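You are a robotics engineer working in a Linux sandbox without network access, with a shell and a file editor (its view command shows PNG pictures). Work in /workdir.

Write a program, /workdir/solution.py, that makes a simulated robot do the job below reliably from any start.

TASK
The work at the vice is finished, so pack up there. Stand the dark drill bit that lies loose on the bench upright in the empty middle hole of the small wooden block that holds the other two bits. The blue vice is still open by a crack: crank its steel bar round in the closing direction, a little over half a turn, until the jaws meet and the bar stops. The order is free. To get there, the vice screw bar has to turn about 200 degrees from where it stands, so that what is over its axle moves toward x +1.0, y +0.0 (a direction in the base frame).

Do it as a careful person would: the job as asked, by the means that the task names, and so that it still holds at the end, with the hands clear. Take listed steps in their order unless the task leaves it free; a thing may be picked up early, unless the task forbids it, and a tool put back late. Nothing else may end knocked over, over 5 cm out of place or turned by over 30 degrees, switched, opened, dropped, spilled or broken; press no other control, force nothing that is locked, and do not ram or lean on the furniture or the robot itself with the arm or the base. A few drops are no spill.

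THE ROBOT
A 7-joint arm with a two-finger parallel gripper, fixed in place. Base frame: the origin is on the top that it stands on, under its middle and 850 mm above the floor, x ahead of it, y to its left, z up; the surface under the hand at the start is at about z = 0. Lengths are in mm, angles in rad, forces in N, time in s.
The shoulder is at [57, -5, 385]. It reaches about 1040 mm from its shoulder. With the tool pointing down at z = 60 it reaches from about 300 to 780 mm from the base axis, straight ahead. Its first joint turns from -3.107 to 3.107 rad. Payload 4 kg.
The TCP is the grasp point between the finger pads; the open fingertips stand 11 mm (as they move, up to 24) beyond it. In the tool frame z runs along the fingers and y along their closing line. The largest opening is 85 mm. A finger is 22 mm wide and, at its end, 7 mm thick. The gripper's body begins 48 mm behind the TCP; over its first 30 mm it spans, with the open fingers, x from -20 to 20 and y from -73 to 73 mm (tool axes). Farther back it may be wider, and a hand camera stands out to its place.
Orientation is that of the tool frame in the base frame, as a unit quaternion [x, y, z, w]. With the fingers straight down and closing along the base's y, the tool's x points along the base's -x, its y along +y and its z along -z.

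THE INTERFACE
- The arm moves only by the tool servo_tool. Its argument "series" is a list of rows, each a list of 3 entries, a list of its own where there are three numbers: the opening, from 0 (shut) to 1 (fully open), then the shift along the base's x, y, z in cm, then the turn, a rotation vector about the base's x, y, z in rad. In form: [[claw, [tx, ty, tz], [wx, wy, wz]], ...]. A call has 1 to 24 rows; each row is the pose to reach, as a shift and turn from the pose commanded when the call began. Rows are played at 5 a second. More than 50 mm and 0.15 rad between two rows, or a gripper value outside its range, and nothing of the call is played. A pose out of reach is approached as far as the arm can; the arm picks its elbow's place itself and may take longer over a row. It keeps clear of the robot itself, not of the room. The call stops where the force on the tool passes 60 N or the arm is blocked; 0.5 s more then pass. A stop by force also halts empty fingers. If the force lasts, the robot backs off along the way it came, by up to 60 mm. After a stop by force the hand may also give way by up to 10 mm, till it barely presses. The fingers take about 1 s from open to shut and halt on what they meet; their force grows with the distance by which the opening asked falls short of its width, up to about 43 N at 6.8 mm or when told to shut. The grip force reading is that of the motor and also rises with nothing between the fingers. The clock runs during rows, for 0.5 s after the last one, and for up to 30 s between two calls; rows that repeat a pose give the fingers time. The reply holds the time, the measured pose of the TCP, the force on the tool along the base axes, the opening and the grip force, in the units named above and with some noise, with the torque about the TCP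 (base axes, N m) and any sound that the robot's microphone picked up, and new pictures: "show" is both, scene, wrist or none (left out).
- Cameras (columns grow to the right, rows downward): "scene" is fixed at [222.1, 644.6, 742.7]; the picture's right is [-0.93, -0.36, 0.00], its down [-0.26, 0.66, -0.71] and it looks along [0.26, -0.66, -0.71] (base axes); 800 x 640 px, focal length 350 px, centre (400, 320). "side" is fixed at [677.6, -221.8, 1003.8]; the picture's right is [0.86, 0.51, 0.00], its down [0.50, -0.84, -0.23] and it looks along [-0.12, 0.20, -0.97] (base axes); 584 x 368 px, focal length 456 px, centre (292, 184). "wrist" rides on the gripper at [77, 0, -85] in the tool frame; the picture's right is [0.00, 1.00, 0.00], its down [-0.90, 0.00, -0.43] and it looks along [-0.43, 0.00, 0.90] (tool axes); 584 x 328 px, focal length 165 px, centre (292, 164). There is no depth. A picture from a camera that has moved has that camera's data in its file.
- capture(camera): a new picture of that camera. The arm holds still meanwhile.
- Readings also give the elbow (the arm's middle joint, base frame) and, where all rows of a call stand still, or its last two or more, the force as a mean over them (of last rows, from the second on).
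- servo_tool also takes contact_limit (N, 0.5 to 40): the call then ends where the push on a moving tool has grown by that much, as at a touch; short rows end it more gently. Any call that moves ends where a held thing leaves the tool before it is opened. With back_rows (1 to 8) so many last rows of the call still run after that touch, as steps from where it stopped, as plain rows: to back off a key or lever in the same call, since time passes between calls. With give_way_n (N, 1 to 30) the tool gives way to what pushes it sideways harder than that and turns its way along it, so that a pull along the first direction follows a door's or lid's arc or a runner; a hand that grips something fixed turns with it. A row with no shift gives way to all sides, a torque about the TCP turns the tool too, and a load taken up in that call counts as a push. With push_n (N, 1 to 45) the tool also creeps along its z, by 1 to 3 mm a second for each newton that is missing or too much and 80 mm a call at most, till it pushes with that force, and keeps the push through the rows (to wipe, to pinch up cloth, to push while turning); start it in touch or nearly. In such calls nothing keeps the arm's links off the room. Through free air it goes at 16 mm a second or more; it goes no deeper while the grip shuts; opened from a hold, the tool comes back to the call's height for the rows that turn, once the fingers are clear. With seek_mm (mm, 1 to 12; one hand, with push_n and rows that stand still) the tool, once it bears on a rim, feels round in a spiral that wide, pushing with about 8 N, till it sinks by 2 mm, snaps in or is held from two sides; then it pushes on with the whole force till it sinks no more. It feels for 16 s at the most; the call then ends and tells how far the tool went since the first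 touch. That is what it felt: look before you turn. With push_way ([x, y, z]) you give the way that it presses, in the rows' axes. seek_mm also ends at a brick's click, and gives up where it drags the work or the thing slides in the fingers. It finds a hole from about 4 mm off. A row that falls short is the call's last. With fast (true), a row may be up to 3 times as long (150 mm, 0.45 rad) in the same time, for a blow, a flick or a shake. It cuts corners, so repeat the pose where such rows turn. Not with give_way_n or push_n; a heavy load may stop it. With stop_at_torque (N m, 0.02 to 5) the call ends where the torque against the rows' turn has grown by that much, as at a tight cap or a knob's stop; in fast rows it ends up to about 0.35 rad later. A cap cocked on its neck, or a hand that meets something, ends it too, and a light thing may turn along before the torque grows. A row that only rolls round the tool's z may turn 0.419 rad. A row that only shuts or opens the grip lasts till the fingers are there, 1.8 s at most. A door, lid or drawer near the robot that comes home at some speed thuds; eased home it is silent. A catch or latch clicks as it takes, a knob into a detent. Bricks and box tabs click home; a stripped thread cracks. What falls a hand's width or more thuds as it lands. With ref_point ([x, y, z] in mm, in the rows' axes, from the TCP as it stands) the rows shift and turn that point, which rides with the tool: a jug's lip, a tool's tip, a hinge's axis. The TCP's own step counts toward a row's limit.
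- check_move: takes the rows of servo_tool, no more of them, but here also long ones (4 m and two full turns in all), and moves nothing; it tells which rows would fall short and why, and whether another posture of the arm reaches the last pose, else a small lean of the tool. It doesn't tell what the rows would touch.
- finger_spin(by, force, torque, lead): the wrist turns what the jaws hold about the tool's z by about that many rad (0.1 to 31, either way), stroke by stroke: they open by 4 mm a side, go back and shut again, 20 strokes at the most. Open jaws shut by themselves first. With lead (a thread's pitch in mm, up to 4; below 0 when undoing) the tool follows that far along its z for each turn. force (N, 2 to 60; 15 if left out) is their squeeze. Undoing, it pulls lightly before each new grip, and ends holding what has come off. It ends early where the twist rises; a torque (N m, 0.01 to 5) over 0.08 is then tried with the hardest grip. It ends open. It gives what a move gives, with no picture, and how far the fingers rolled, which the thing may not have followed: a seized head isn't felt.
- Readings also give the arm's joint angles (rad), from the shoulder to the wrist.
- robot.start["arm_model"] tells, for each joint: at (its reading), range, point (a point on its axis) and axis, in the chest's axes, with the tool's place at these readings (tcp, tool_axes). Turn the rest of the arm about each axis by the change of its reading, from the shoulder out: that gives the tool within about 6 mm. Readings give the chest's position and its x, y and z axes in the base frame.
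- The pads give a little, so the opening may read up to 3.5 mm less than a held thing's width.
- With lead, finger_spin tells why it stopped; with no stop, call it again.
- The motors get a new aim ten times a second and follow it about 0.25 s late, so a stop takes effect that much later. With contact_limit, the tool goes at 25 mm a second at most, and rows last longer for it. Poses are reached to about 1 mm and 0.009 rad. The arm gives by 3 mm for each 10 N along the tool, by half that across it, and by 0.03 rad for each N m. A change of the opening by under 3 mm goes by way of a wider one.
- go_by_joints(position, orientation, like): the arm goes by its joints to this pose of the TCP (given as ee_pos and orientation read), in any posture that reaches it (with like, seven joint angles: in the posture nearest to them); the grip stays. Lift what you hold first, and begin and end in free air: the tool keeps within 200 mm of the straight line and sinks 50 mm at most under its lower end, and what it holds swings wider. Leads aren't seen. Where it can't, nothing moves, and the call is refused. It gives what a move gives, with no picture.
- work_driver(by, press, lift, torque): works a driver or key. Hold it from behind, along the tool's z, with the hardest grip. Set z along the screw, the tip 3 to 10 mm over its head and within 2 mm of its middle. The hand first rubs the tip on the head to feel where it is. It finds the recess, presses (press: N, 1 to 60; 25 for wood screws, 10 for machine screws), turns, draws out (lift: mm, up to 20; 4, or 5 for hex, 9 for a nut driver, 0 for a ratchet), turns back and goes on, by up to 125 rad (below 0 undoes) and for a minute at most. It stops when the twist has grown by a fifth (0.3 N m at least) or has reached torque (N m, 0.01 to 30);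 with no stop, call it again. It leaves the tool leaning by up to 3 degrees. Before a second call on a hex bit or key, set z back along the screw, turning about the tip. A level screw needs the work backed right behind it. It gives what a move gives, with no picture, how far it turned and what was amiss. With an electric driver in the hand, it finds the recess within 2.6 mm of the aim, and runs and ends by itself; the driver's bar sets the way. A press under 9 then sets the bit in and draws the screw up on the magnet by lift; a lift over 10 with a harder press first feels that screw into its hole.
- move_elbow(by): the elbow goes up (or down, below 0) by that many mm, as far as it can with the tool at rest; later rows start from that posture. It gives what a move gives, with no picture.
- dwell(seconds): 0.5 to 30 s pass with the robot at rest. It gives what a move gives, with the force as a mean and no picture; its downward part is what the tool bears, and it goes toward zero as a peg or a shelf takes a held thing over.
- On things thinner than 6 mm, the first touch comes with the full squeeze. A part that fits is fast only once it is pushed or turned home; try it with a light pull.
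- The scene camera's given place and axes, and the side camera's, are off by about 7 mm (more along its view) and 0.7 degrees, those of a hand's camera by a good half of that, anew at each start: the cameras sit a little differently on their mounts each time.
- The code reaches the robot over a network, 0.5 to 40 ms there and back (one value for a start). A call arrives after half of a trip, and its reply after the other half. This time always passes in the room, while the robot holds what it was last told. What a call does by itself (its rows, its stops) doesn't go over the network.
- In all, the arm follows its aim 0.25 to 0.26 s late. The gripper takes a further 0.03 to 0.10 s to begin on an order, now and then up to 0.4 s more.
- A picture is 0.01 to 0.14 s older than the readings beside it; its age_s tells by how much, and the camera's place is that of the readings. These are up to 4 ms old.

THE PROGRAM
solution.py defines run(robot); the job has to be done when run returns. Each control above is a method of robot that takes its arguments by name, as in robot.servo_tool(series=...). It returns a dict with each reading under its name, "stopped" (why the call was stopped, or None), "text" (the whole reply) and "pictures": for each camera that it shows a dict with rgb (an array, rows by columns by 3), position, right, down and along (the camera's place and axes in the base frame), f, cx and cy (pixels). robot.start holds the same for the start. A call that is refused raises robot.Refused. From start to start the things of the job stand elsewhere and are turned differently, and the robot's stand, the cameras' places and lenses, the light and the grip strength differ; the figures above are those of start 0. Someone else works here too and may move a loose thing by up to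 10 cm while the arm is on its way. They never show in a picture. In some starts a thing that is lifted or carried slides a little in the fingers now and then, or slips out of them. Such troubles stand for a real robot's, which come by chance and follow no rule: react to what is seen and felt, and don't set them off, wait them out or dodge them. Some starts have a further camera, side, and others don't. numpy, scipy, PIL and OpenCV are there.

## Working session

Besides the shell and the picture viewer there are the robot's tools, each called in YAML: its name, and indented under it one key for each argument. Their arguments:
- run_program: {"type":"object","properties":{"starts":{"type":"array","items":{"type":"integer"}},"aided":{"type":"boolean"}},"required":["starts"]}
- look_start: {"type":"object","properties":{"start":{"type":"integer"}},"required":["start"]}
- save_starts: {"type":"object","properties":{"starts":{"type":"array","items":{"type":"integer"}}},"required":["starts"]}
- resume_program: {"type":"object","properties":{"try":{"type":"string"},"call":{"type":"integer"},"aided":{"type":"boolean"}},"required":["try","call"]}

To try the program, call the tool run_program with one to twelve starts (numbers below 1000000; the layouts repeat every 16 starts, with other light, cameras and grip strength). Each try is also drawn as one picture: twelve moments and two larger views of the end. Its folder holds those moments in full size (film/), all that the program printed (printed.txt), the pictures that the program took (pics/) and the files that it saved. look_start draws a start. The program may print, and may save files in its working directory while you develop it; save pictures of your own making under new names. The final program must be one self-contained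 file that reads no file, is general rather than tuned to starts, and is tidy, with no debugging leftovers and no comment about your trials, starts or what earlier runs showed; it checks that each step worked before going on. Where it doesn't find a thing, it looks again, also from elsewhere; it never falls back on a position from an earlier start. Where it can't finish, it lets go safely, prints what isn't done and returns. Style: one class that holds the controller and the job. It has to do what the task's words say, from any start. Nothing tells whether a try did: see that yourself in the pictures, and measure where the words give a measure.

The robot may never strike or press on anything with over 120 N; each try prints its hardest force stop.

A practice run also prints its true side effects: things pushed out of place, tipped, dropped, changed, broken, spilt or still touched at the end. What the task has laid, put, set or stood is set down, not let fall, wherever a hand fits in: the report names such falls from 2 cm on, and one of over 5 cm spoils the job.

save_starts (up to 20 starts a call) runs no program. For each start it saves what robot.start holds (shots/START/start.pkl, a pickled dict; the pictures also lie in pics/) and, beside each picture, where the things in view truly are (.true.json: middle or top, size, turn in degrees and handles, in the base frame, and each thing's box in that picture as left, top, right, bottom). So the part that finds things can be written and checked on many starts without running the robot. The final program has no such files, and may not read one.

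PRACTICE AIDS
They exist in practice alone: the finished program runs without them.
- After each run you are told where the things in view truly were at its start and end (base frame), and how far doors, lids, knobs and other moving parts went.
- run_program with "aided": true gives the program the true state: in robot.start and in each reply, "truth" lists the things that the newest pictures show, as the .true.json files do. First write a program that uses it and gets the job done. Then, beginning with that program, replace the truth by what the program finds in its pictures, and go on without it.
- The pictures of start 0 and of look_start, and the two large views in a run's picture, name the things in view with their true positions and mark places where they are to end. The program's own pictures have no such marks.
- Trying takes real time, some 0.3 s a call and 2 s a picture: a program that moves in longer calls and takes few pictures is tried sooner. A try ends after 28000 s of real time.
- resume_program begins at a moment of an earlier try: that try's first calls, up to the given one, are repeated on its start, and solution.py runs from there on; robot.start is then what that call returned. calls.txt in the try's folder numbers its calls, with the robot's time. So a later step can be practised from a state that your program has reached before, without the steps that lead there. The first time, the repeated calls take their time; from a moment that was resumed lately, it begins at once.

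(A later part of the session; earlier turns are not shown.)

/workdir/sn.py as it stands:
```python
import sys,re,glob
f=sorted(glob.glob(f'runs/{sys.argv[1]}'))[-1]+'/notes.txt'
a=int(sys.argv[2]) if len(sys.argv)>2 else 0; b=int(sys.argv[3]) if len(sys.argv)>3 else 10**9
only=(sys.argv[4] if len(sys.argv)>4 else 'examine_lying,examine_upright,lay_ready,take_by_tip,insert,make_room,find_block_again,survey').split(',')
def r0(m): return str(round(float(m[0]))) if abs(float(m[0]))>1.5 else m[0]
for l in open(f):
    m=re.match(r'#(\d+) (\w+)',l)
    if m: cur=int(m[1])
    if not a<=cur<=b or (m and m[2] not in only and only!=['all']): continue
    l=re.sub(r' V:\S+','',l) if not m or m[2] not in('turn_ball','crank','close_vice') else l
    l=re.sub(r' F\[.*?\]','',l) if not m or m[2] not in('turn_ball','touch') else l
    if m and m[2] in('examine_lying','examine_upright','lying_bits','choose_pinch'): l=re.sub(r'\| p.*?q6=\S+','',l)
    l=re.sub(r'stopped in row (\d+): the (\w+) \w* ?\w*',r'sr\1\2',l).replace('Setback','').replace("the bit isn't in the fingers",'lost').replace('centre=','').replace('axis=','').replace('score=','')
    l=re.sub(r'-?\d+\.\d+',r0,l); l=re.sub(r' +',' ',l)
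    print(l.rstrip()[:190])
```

```bash
cd /workdir && cp solution.py keep_dev_021.py; for s in 34 36 38 32; do echo == $s; python3 sn.py 021_start$s 0 150 find_vice,crank,close_vice,refit_bar,unwind | cut -c1-170; done; python3 sn.py 021_start34 0 100 turn_ball | cut -c1-140
```

```text
== 34
#2 unwind None | p(540,-416,245,90,-8) g85 q6=1.1
#26 unwind None | p(537,120,261,192,-0.33) g85 q6=1.0
#39 unwind None | p(529,150,260,196,-0.21) g85 q6=1.0
#46 find_vice {hub=(831,200,47) bearing=0.23 angle=20 turned=0.00} | p(716,304,147,180,-32) g85 q6=0.4
#68 crank [147 False] | p(848,199,200,180,-32) g36 q6=0.6
#80 refit_bar [(831,198,47) 49]
#80 close_vice False | p(714,313,152,180,-33) g36 q6=0.4
#105 crank [86 False] | p(732,196,198,180,-35) g36 q6=0.2
#111 unwind None | p(531,144,260,195,-0.23) g36 q6=1.0
#118 refit_bar [(831,197,47) 4]
#118 close_vice False | p(714,307,141,180,-35) g36 q6=0.3
#137 crank [31 False] | p(727,198,199,180,-36) g36 q6=0.2
#149 refit_bar [(831,197,47) 0.23]
#149 close_vice False | p(714,310,141,180,-34) g36 q6=0.3
== 36
#2 unwind None | p(540,-415,245,90,-8) g85 q6=1.1
#29 unwind None | p(531,144,260,195,0.02) g85 q6=1.0
#42 unwind None | p(529,148,260,196,0.02) g85 q6=1.0
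#49 find_vice {hub=(831,200,47) bearing=-0.43 angle=21 turned=0.00} | p(719,304,137,180,-32) g85 q6=0.3
#54 crank !("the vice's bar is out of reach") | p(725,207,205,180,-38) g36 q6=0.2
#54 close_vice !("the vice's bar is out of reach") | p(725,207,205,180,-38) g36 q6=0.2
#76 crank [148 False] | p(846,200,200,179,-32) g36 q6=0.6
#88 refit_bar [(831,198,47) 52]
#88 close_vice False | p(712,313,151,180,-33) g36 q6=0.3
#95 crank !("the vice's bar is out of reach") | p(749,202,31,180,-44) g36 q6=-0.3
#95 close_vice !("the vice's bar is out of reach") | p(749,202,31,180,-44) g36 q6=-0.3
#100 unwind None | p(532,141,260,195,-0.11) g36 q6=1.0
#118 crank [54 True] | p(718,200,202,180,-36) g36 q6=0.2
#124 unwind None | p(531,144,260,195,-0.21) g36 q6=1.0
#132 refit_bar [(831,197,47) 0.07]
#132 close_vice True | p(712,307,144,180,-35) g36 q6=0.3
#143 unwind None | p(516,-188,259,160,0.13) g16 q6=1.0
== 38
#2 unwind None | p(540,-415,245,90,-8) g85 q6=1.1
#30 unwind None | p(535,129,260,193,-0.24) g85 q6=1.0
#43 unwind None | p(526,160,260,197,0.03) g85 q6=1.0
#51 find_vice {hub=(780,200,47) bearing=-0.16 angle=20 turned=0.00} | p(663,308,143,180,-32) g85 q6=0.3
#56 crank !("the vice's bar is out of reach") | p(674,191,199,180,-38) g36 q6=0.0
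#56 close_vice !("the vice's bar is out of reach") | p(674,191,199,180,-38) g36 q6=0.0
#59 unwind None | p(527,156,259,197,0.00) g36 q6=1.0
#80 crank [147 False] | p(798,198,199,180,-32) g36 q6=0.5
#86 unwind None | p(529,151,260,196,-0.11) g36 q6=1.0
#93 refit_bar [(780,198,47) 53]
#93 close_vice False | p(659,313,148,180,-33) g36 q6=0.3
#112 crank [53 True] | p(666,196,196,180,-37) g36 q6=0.0
#114 unwind None | p(540,104,260,191,0.00) g36 q6=1.0
#119 unwind None | p(528,154,261,196,-0.11) g36 q6=1.0
#126 refit_bar [(780,197,47) 0.59]
#126 close_vice True | p(664,307,137,180,-34) g36 q6=0.2
#137 unwind None | p(501,-226,260,156,0.00) g16 q6=1.0
#143 unwind None | p(530,-148,260,164,0.02) g16 q6=1.0
== 32
#2 unwind None | p(540,-416,245,90,-8) g85 q6=1.1
#26 unwind None | p(530,146,260,195,-0.10) g85 q6=1.0
#39 unwind None | p(528,150,260,196,-0.11) g85 q6=1.0
#46 find_vice {hub=(830,200,47) bearing=-0.19 angle=20 turned=0.00} | p(714,305,144,180,-32) g85 q6=0.4
#69 crank [147 False] | p(846,198,198,180,-32) g36 q6=0.6
#81 refit_bar [(830,198,47) 50]
#81 close_vice False | p(711,310,150,180,-33) g36 q6=0.3
#104 crank [59 True] | p(717,199,201,180,-36) g36 q6=0.2
#110 unwind None | p(530,144,259,195,-0.11) g36 q6=1.0
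#117 refit_bar [(830,197,47) 0.67]
#117 close_vice False | p(713,307,139,180,-34) g36 q6=0.3
#140 crank [40 False] | p(733,199,199,180,-35) g36 q6=0.2
#55 turn_ball True | p(753,200,60,180,-37) g12 F[1.2, -3, -2] q6=-0.0
#57 turn_ball True | p(762,200,91,180,-36) g12 F[-0.5, -3, -1.2] q6=0.1
#59 turn_ball True | p(787,199,116,180,-35) g12 F[-0.8, -3, -2] q6=0.2
#61 turn_ball True | p(818,198,127,180,-34) g12 F[-2, -4, -0.1] q6=0.4
#63 turn_ball True | p(851,198,124,180,-32) g12 F[-2, -5, 0.1] q6=0.5
#65 turn_ball True | p(874,198,112,180,-32) g12 F[-0.7, -3, 0.4] q6=0.6
#90 turn_ball True | p(757,197,20,180,-38) g12 F[-0.8, 2, -0.5] q6=-0.1
#92 turn_ball True | p(749,197,52,180,-37) g12 F[-4, 2, -0.8] q6=-0.1
#94 turn_ball False | p(749,197,58,180,-37) g12 F[-4, 2, -0.9] q6=-0.0 sr4force
#96 turn_ball False | p(750,197,63,180,-36) g12 F[-4, 1.3, 0.3] q6=-0.0 sr4force
#98 turn_ball False | p(750,197,68,180,-36) g12 F[-0.9, 0.7, 0.5] q6=0.0 sr6force
#100 turn_ball False | p(749,197,72,180,-36) g13 F[1.2, 0.2, 0.4] q6=0.0 sr5force
```

```bash
cd /workdir && ls && wc -l p1_head.py p2a.py p2b.py p3a.py p3b.py
```

```text
build.sh
cache.py
crop.py
devlib.py
ds.py
e1.py
e2.py
e3.py
e4.py
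e5.py
e6.py
e7.py
e8.py
e9.py
ed.py
ex.pkl
fs.py
keep_017.py
keep_020.py
keep_dev_017.py
keep_dev_021.py
mkcuts.py
mkex.py
mont.py
p1_head.py
p2a.py
p2b.py
p3a.py
p3b.py
pics
pv.py
rl.py
runs
shots
sn.py
solution.py
start0
summ.py
t1.py
t10.py
t11.py
t12.py
t13.py
t14.py
t15.py
t16.py
t17.py
t18.py
t19.py
t2.py
t20.py
t21.py
t22.py
t3.py
t4.py
t5.py
t6.py
t7.py
t8.py
t9.py
v
vis1.py
wrap.py
x1.py
xb.sh
xdrop.py
xscen.py
  156 p1_head.py
  157 p2a.py
  286 p2b.py
  199 p3a.py
  443 p3b.py
 1241 total
```

```bash
cd /workdir && cat p1_head.py p2a.py
```

```text
"""Pack up at the vice: stand the loose drill bit in its block and crank the vice shut.

Lengths are in mm and angles in degrees. The hand's closing line is always level, so its
attitude is a heading (the way its camera faces) and a tilt (of the fingers toward the heading).
"""
from contextlib import suppress
from types import SimpleNamespace

import cv2
import numpy as np
from scipy import linalg, ndimage, optimize
from scipy.spatial.transform import Rotation

UP = np.array([0.0, 0.0, 1.0])

# The stretch of bench that is searched (middle and half sizes), and camera poses that cover it.
BENCH = (np.array([620.0, -220.0, 0.0]), 380.0, 460.0)
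SURVEYS = np.array([
    [(540, -480, 340, 90, -8), (540, -330, 340, 90, -8), (540, -180, 340, 90, -8), (540, -30, 340, 90, -8),
     (600, 130, 340, 90, -8), (700, 170, 330, 170, -25), (680, -20, 330, 180, -15), (700, -200, 320, 220, -8),
     (620, -380, 320, 230, -15)],
    [(450, -380, 310, 270, -8), (460, -220, 310, 270, -8), (480, -50, 310, 270, -8), (520, 120, 310, 270, -8),
     (720, 90, 300, 190, -25), (740, -90, 300, 180, -20), (700, -260, 300, 160, -20), (620, -420, 300, 130, -20),
     (600, -240, 300, 90, -8)]], float)
SAFE_HEIGHT, CARRY_HEIGHT = 200.0, 58.0

# The arm: its shoulder, and how far from that the wrist gets with some ease.
SHOULDER, WRIST_REACH = np.array([60.0, 0.0, 385.0]), 710.0

# The hand, in the tool frame: wrist, camera, fingertips, and where the pads hold the bit and the bar's ball.
TCP = np.zeros(3)
WRIST = np.array([0.0, 0.0, -310.0])
CAMERA = np.array([77.0, 0.0, -85.0])
TIPS = np.array([0.0, 0.0, 24.0])
PADS = np.array([0.0, 0.0, 11.0])
BALL = np.array([0.0, 0.0, 6.0])
FULL_GAP, BIT_GAP, BALL_GAP = 85.0, 16.0, 36.0

# The things of the job.
BIT_LENGTH, BIT_RADIUS = 94.0, 3.0
BLOCK = (120.0, 40.0, 30.0)
HOLE_WIDTH, HOLE_DEPTH, HOLE_PITCH, STANDING_TOP = 7.0, 22.0, 42.0, 115.0
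OFFCUT = (200.0, 90.0, 35.0)
BAR_ARM, BALL_WIDTH = 76.0, 12.0
VICE = (190.0, 260.0, 130.0)
CLOSING_WAY = np.array([1.0, 0.0, 0.0])
CLOSING_TURN = 200.0

# Past this angle over the hub the hand that holds a ball would meet the vice's jaw.
LAST_ANGLE = 52.0

# The bit is laid over the offcut's edge so that the tilted hand can take it by the tip.
OVERHANG, TIP_HOLD, TAKING_TILT = 36.0, 14.0, -50.0

# The hole's play is less than the arm's, so the bit is tried at these offsets from it.
PROBES = [(0.0, 0.0), (0.0, 0.0), (0.8, 0.0), (-0.8, 0.0), (0.0, 0.8), (0.0, -0.8)]

# How many seconds each part of the job is kept at.
VICE_PATIENCE, BIT_PATIENCE = 400.0, 1800.0


# ---------------------------------------------------------------- geometry

def unit(v):
    return v / np.maximum(np.linalg.norm(v, axis=-1, keepdims=True), 1e-9)


def wrap(angle):
    return (angle + 180.0) % 360.0 - 180.0


def direction(bearing, pitch=0.0):
    b, p = np.radians(np.broadcast_arrays(bearing, pitch))
    return np.stack([np.cos(b) * np.cos(p), np.sin(b) * np.cos(p), np.sin(p)], -1)


def bearing_of(v):
    return float(np.degrees(np.arctan2(v[1], v[0])))


def pitch_of(v):
    return float(np.degrees(np.arctan2(v[2], np.hypot(v[0], v[1]))))


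def at_height(point, z):
    return np.array([point[0], point[1], z], float)


def attitude(heading, tilt):
    """The tool's axes, as columns, for a heading and a tilt."""
    y, z = direction(heading + 90.0), direction(heading, tilt - 90.0)
    return np.column_stack([np.cross(y, z), y, z])


def make_pose(position, heading, tilt=0.0):
    """Position, heading and tilt; of the headings a turn apart, the one in the wrist's range."""
    azimuth = bearing_of(position)
    return np.r_[position, azimuth + (heading - azimuth) % 360.0, tilt]


def tcp_pose(pose, point):
    """The TCP's pose when a point that rides with the tool has the given one."""
    return np.r_[pose[:3] - attitude(*pose[3:]) @ point, pose[3:]]


def path(corners, point=TCP, step=45.0):
    """Closely spaced poses of the TCP that take a point of the tool straight from pose to pose."""
    poses = []
    for start, goal in zip(corners, corners[1:]):
        turn = np.linalg.norm(goal[3:] - start[3:])
        way = np.linalg.norm(goal[:3] - start[:3])
        count = int(max(way / step, (way + np.radians(turn) * np.linalg.norm(point)) / 45.0, turn / 7.0)) + 1
        poses += [tcp_pose(pose, point) for pose in np.linspace(start, goal, count + 1)[1:]]
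    return np.array(poses)


def aim(camera, target, heading):
    """The pose of the camera that has the target well clear of the fingers."""
    way = target - camera
    return make_pose(camera, heading, np.degrees(np.arctan2(way @ direction(heading), -way[2])) - 8.0)


def overreach(pose, point):
    """How much too far from the shoulder the wrist is when a point of the tool has this pose."""
    return np.linalg.norm(tcp_pose(pose, point - WRIST)[:3] - SHOULDER) - WRIST_REACH


def raised(pose, by):
    return pose + [0.0, 0.0, by, 0.0, 0.0]


def hand_points(gap):
    """Points of the outside of the fingers, the gripper's body and the camera, in the tool frame."""
    slices = [(0, 11, gap / 2 + 7, 24), (0, 11, gap / 2 + 10, -5), (0, 18, gap / 2 + 30, -30), (0, 20, 65, -60),
              (0, 45, 45, -110), (80, 18, 45, -75)]
    return np.array([(middle + i * x, j * y, z) for middle, x, y, z in slices
                     for i in (-1, 0, 1) for j in (-1, -0.5, 0, 0.5, 1)])


def swept(poses, points):
    """Where points that ride with the tool are at poses of the TCP."""
    return np.array([pose[:3] + points @ attitude(*pose[3:]).T for pose in poses])


def within(points, middle, bearing, size):
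    """Which points are over or under a level rectangle."""
    along, across = (np.abs((points - middle) @ direction(bearing + turn)) for turn in (0.0, 90.0))
    return (along < size[0] / 2.0) & (across < size[1] / 2.0)


def level_grid(centre, half_x, half_y, step, bearing=0.0):
    """Points of a level rectangle, as rows along its own y and columns along its own x."""
    xs, ys = (np.arange(-round(h / step), round(h / step) + 1) * step for h in (half_x, half_y))
    return centre + xs[None, :, None] * direction(bearing) + ys[:, None, None] * direction(bearing + 90.0)


# ---------------------------------------------------------------- pictures

WARM, GREY, YELLOW, HUE, RED, BUSY, COVER, CLEAR = range(8)


def make_view(picture, gap, mount):
    """A wrist picture with its camera and its tones; CLEAR is 1 where the fingers don't hide the room."""
    rgb = picture["rgb"].astype(np.float32)
    shut = np.array([(0, 174), (16, 174), (24, 212), (66, 218), (250, 328)])
    wide = np.array([(0, 268), (46, 268), (52, 184), (82, 184), (112, 222), (175, 228), (268, 328)])
    if gap > 0.8 * FULL_GAP:
        half = wide
    else:
        half = shut + np.array([0, 0.8, 0.9, 1.2, 0.4])[:, None] * [gap, 0]
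    outline = np.vstack([half, half[::-1] * [-1, 1]]) + [picture["cx"], 0]
    clear = np.ones(rgb.shape[:2], np.float32)
    cv2.fillPoly(clear, [outline.astype(np.int32)], 0)
    red, green, blue = rgb.transpose(2, 0, 1)
    tones = [np.log(np.maximum(tone, 0.0) + 10.0) for tone in (red - blue, rgb.mean(2), green - 0.7 * blue)]
    tones.append((red - green) / (np.abs(red - blue) + 8.0))
    tones.append(np.log((blur(red, 0.5) + 5.0) / (blur(green, 0.5) + 5.0)))
    slopes = np.gradient(np.log(blur(rgb, 0.6) + 15.0), axis=(0, 1))
    tones.append(np.tanh(np.sqrt(np.square(slopes).sum(0).mean(2)) / 0.08))
    axes = np.column_stack([picture[k] for k in ("right", "down", "along")])
    view = SimpleNamespace(
        rgb=rgb, tones=np.dstack(tones + [np.zeros_like(clear), clear]), f=picture["f"], centre=np.array([picture["cx"], picture["cy"]]) - 0.5,
        given_pos=np.array(picture["position"], float), given_axes=Rotation.from_matrix(axes).as_matrix())
    remount(view, mount)
    return view


def remount(view, mount):
    """Apply the camera's offset on its mount: a shift, and a turn in hundredths of a radian."""
    view.pos = view.given_pos + view.given_axes @ mount[:3]
    view.axes = view.given_axes @ Rotation.from_rotvec(mount[3:] / 100.0).as_matrix()


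def project(view, points):
    c = (points - view.pos) @ view.axes
    return c[..., :2] / np.maximum(c[..., 2:], 1e-3) * view.f + view.centre


def cover(view, boxes):
    """Note in a view the heights of the boxes' tops, which hide what is lower."""
    heights = np.zeros(view.rgb.shape[:2], np.float32)
    for box in boxes:
        corners = np.array([(1, 1), (1, -1), (-1, -1), (-1, 1)]) * box.size[:2] / 2.0
        pixels = project(view, box.top + corners @ direction(box.bearing + np.array([0.0, 90.0])))
        if np.abs(pixels).max() < 5000.0:
            cv2.fillPoly(heights, [pixels.round().astype(np.int32)], box.size[2])
    view.tones[..., COVER] = heights


def on_level(view, pixels, z):
    d = (pixels - view.centre) / view.f
    d = np.concatenate([d, np.ones_like(d[..., :1])], -1) @ view.axes.T
    return view.pos + d * (z - view.pos[2]) / d[..., 2:]


def sample(view, points, image=None):
    """The picture's values at points of the room; zero outside the picture."""
    uv = np.clip(project(view, points), -9, 9999).astype(np.float32).reshape(len(points), -1, 2)
    values = cv2.remap(view.tones if image is None else image, uv, None, cv2.INTER_LINEAR)
    return values.reshape(points.shape[:-1] + values.shape[2:])


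def seen(values):
    return values[..., CLEAR] > 0.99


def steepness(view, points):
    return np.maximum(unit(view.pos - points)[..., 2], 0.0)


def blur(image, sigma):
    return cv2.GaussianBlur(image, (0, 0), sigma)


def peak_offset(before, top, after):
    return 0.5 * (before - after) / min(before - 2.0 * top + after, -1e-9)


def calibrate(views, bench):
    """The camera's offset on its mount, from the grain of the bench as the views share it."""
    def matches(step, reach, half=12):
        grid = level_grid(*bench, step)
        grains, usable, pairs = [], [], []
        edge = half + reach
        for view in views:
            values = sample(view, grid)
            grains.append(blur(values[..., GREY], 1.0) - blur(values[..., GREY], 4.0))
            near = seen(values) & (np.linalg.norm(grid - view.pos, axis=2) < 1.5 * view.pos[2])
            usable.append(ndimage.minimum_filter(near, 2 * edge + 5, mode="constant"))
        for i, first in enumerate(views):
            plain = ndimage.maximum_filter(np.abs(grains[i]), 2 * half + 5) < 0.35
            for j, second in enumerate(views[:i]):
                found = []
                for r, c in np.argwhere((usable[i] & usable[j] & plain)[::14, ::14]) * 14:
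                    fit = cv2.matchTemplate(grains[j][r - edge:r + edge + 1, c - edge:c + edge + 1],
                                            grains[i][r - half:r + half + 1, c - half:c + half + 1],
                                            cv2.TM_CCOEFF_NORMED)
                    _, top, _, (x, y) = cv2.minMaxLoc(fit)
                    if top > 0.7 and 0 < min(x, y) and max(x, y) < 2 * reach:
                        shift = [x - reach + peak_offset(*fit[y, x - 1:x + 2]),
                                 y - reach + peak_offset(*fit[y - 1:y + 2, x]), 0.0]
                        found.append((grid[r, c], grid[r, c] + step * np.array(shift)))
                if found:
                    found = np.array(found)
                    pairs.append((first, project(first, found[:, 0]), second, project(second, found[:, 1])))
        return pairs

    def misfit(mount, pairs, scale):
        for view in views:
            remount(view, mount)
        gaps = [(on_level(a, u, 0.0) - on_level(b, w, 0.0))[:, :2].ravel() / scale for a, u, b, w in pairs]
        return np.concatenate([np.sign(g) * np.sqrt(np.log1p(g * g)) for g in gaps] + [mount / [4, 4, 6, 1, 1, 1]])

    mount = np.zeros(6)
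    for step, reach, scale in ((2.0, 9, 2.0), (1.5, 3, 0.4)):
        mount = optimize.least_squares(misfit, mount, args=(matches(step, reach), scale)).x
        misfit(mount, [], scale)
    return mount


def height_map(views, bench, step=4.0):
    """For each cell of the bench, the height at which the views agree best and don't see bare bench."""
    grid = level_grid(*bench, step)
    levels = np.arange(0.0, 170.0, 6.0)
    middle = np.array([sample(view, level_grid(bench[0], 250.0, 250.0, 10.0)) for view in views])
    usual = np.median(middle[seen(middle)], 0)
    images = []
    for view in views:
        light = np.log(blur(view.rgb, 0.8) + 15.0)
        bare = (np.abs(view.tones - usual)[..., [GREY, HUE]] < [0.4, 0.12]).all(2)
        images.append(np.dstack([2.0 * (light[..., 1] - blur(light[..., 1], 4.0)), 0.5 * light[..., 1],
                                 light[..., 0] - light[..., 2], bare, view.tones[..., CLEAR]]))
    costs = []
    for z in levels:
        values = np.array([sample(view, grid + z * UP, image) for view, image in zip(views, images)])
        weight = (values[..., 4] > 0.99) * np.array([steepness(view, grid + z * UP) for view in views]) ** 4 + 1e-6
        total, cost = np.full(grid.shape[:2], 0.02), np.full(grid.shape[:2], 0.02 * 0.4)
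        for i in range(len(views)):
            for j in range(i):
                both = weight[i] * weight[j]
                total += both
                cost += both * np.minimum(np.abs(values[i, ..., :3] - values[j, ..., :3]).sum(-1), 0.4)
        through = (weight * values[..., 3]).sum(0) / weight.sum(0)
        costs.append(blur(cost / total + min(z / 600.0, 0.2) * through, 1.3) + 2e-4 * z)
    heights = ndimage.grey_opening(ndimage.median_filter(levels[np.argmin(costs, 0)], 3), size=4)
    return SimpleNamespace(origin=grid[0, 0, :2], step=step, heights=heights)


def height_under(terrain, points):
    cells = (points[..., :2] - terrain.origin) / terrain.step
    return ndimage.map_coordinates(terrain.heights, [cells[..., 1], cells[..., 0]], order=0)
```

```bash
cd /workdir && cat p3a.py
```

```text
# ---------------------------------------------------------------- the robot and its job

class Setback(Exception):
    """A step didn't work as it should."""


class PackUp:
    def __init__(self, robot):
        self.robot = robot
        self.state = robot.start
        self.opening = 1.0
        self.heading = 180.0    # as last asked for, with its whole turns
        self.mount = None
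        self.views = self.terrain = self.block = self.offcut = self.vice = None
        self.random = np.random.default_rng(0)
        self.expected = None    # where the loose bit should be
        self.proof = 0.55       # how well a rod has to match it; less after a search in vain
        self.foot = None        # the shank's end in the tool frame, while the bit is held by its tip
        self.trail = []         # poses that the foot has passed since the bit was taken by its tip

    # ------------------------------------------------------------ readings

    @property
    def pos(self):
        return np.array(self.state["ee_pos"], float)

    @property
    def axes(self):
        return Rotation.from_quat(self.state["orientation"]).as_matrix()

    @property
    def gap(self):
        return self.state["finger_gap"]

    def pose_of(self, point=TCP):
        """The measured pose of a point that rides with the tool."""
        heading = bearing_of(self.axes[:, 1]) - 90.0
        tilt = np.degrees(np.arctan2(self.axes[:, 2] @ direction(heading), -self.axes[2, 2]))
        return np.r_[self.pos + self.axes @ point, self.heading + wrap(heading - self.heading), tilt]

    def holds_bit(self):
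        return self.opening == 0.0 and 3.5 < self.gap < 8.5

    def check_hold(self):
        if not self.holds_bit():
            self.lose_track()
            raise Setback("the bit isn't in the fingers")

    def lose_track(self):
        """Note that the bit has left the hand, somewhere about here."""
        self.expected, self.foot = SimpleNamespace(centre=at_height(self.pos, 10.0), axis=None), None

    # ------------------------------------------------------------ motion

    def rows(self, poses):
        """Rows for these poses, led by a few more if the first is too far from where the tool is."""
        turns = [Rotation.from_matrix(attitude(*pose[3:]) @ self.axes.T).as_rotvec() for pose in poses]
        steps = np.c_[(poses[:, :3] - self.pos) / 10.0, turns]
        lead = int(max(np.linalg.norm(steps[0, :3]) / 4.8, np.linalg.norm(steps[0, 3:]) / 0.14))
        steps = np.r_[np.linspace(0.0, steps[0], min(lead, 24 - len(poses)) + 2)[1:-1], steps]
        return [[self.opening, step[:3].tolist(), step[3:].tolist()] for step in steps]

    def follow(self, poses, **options):
        """Take the TCP through closely spaced poses, and tell whether it got to the last."""
        for part in np.array_split(poses, -(-len(poses) // 16)):
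            self.state, self.heading = self.robot.servo_tool(series=self.rows(part), **options), part[-1, 3]
            if not self.state["stopped"] and np.linalg.norm(self.pos - part[-1, :3]) > 4.0:
                self.hold_still(2)
            if self.state["stopped"] or np.linalg.norm(self.pos - part[-1, :3]) > 6.0:
                return False
        return True

    def move(self, *goals, point=TCP, step=45.0, **options):
        """Take a point of the tool straight from goal to goal."""
        return self.follow(path([self.pose_of(point), *goals], point, step), **options)

    def touch(self, goal, point, limit=3.0, step=3.0):
        """Feel toward a goal, and tell whether something was met before it."""
        return not self.move(goal, point=point, step=step, contact_limit=limit)

    def settle(self, goal, point):
        for _ in range(3):
            if np.linalg.norm((goal - self.pose_of(point))[:3]) > 0.8:
                self.move(goal, point=point)

    def reaches(self, *goals, point=TCP):
        poses = path([self.pose_of(point), *goals], point)
        some = poses[np.unique(np.linspace(0, len(poses) - 1, 24).astype(int))]
        return "would fall short" not in self.robot.check_move(series=self.rows(some))["text"]

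    def hold_still(self, rows, **options):
        self.state = self.robot.servo_tool(series=[[self.opening, [0, 0, 0], [0, 0, 0]]] * rows, **options)

    def set_gap(self, gap):
        self.opening = gap / FULL_GAP
        self.hold_still(2)

    def rise(self, z):
        if self.pos[2] < z - 3.0:
            self.move(raised(self.pose_of(), z - self.pos[2]))

    def unwind(self, pose):
        """Go by the joints to a pose high over the bench, into a posture with room to all sides."""
        self.rise(SAFE_HEIGHT + 60.0)
        azimuth = bearing_of(pose)
        like = np.r_[np.radians(azimuth), 0.8, 0.0, 1.3, 0.0, 1.1, np.radians(pose[3] - azimuth - 180.0)]
        self.state = self.robot.go_by_joints(
            position=pose[:3].tolist(), orientation=Rotation.from_matrix(attitude(*pose[3:])).as_quat().tolist(),
            like=like.tolist())
        self.heading = pose[3]

    def travel(self, goal):
        """Take the empty hand to a pose over everything on the way, and tell whether it got there."""
        def route():
            here = self.pose_of()
            z = max(here[2], goal[2])
            z += max(self.overlap([raised(here, z - here[2]), raised(goal, z - goal[2])]) + 25.0, 0.0)
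            return [raised(here, z - here[2]), raised(goal, z - goal[2]), goal]

        if self.state["joint angles"][5] < 0.1 or not self.reaches(*route()):
            self.unwind(make_pose(at_height(unit(goal[:2]) * 550.0, SAFE_HEIGHT + 60.0), bearing_of(goal) + 180.0))
        return self.reaches(*route()) and self.move(*route())

    # ------------------------------------------------------------ room to move

    def ground(self, points):
        """The height of what stands under these points."""
        heights = height_under(self.terrain, points)
        for box in (self.offcut, self.block):
            if box is not None:
                heights = np.where(within(points, box.top, box.bearing, box.size), box.top[2], heights)
        if self.block is not None:
            for way in (1, -1):
                stand = self.block.top + way * HOLE_PITCH * direction(self.block.bearing)
                heights = np.where(np.linalg.norm((points - stand)[..., :2], axis=-1) < 16.0, STANDING_TOP, heights)
        if self.vice is not None:
            middle = self.vice.hub - self.vice.side * (25.0 + VICE[1] / 2.0) * direction(self.vice.bearing + 90.0)
            heights = np.maximum(heights, VICE[2] * within(points, middle, self.vice.bearing, VICE))
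        return heights

    def overlap(self, corners, load=(), point=TCP):
        """How far the hand and its load would reach into things, along straight moves of a point of the tool."""
        poses = path([corners[0], *corners], point, 10.0)
        points = swept(poses, np.array([*hand_points(self.gap), *load]))
        return (self.ground(points) - points[..., 2]).max()

    # ------------------------------------------------------------ looking

    def look(self):
        self.hold_still(1, show="wrist")
        return make_view(self.state["pictures"]["wrist"], self.gap, np.zeros(6) if self.mount is None else self.mount)

    def look_at(self, target, heading, offsets):
        """Views of a target from about these places (ahead, to the left, up), never twice quite the same."""
        views = []
        for ahead, left, up in offsets + self.random.uniform(-8.0, 8.0, np.shape(offsets)):
            camera = target + ahead * direction(heading) + left * direction(heading + 90.0) + up * UP
            while overreach(aim(camera, target, heading), CAMERA) > -15.0:
                camera = camera + 15.0 * unit(at_height(SHOULDER - camera, 0.0))
            lift = self.overlap([aim(camera, target, heading)], point=CAMERA) + 25.0
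            if self.travel(tcp_pose(aim(camera + max(lift, 0.0) * UP, target, heading), CAMERA)):
                views.append(self.look())
        if len(views) < 2:
            raise Setback("a place can't be looked at")
        return views

    def survey(self, camera_poses):
        """Look over the whole bench; note its heights, the bit block and the offcut."""
        self.rise(SAFE_HEIGHT)
        self.set_gap(FULL_GAP)
        self.unwind(tcp_pose(camera_poses[0], CAMERA))
        self.views = []
        for pose in camera_poses:
            self.move(pose, point=CAMERA)
            self.views.append(self.look())
        if self.mount is None:
            self.mount = calibrate(self.views, BENCH)
        self.terrain = height_map(self.views, BENCH)
        self.offcut = find_box(self.views, OFFCUT, BENCH[0], BENCH[2]) or self.offcut
        self.note_block(self.views, BENCH[0], BENCH[2])

    def note_block(self, views, centre, reach):
        """Find the bit block, with its bearing toward the taller of its two bits."""
        block = find_box(views, BLOCK, centre, reach)
        if block is not None:
            ends = [block.top + way * HOLE_PITCH * direction(block.bearing) for way in (1, -1)]
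            block.bearing += 180.0 * np.argmax([standing_looks(views, end, 95.0, 110.0) for end in ends])
            self.block = block
        return block is not None

    def sight(self, search):
        """The result of a search, with the bench surveyed anew as long as it gives none."""
        for camera_poses in SURVEYS[::-1]:
            found = search()
            if found is not None:
                return found
            self.survey(camera_poses)
        return search()
```

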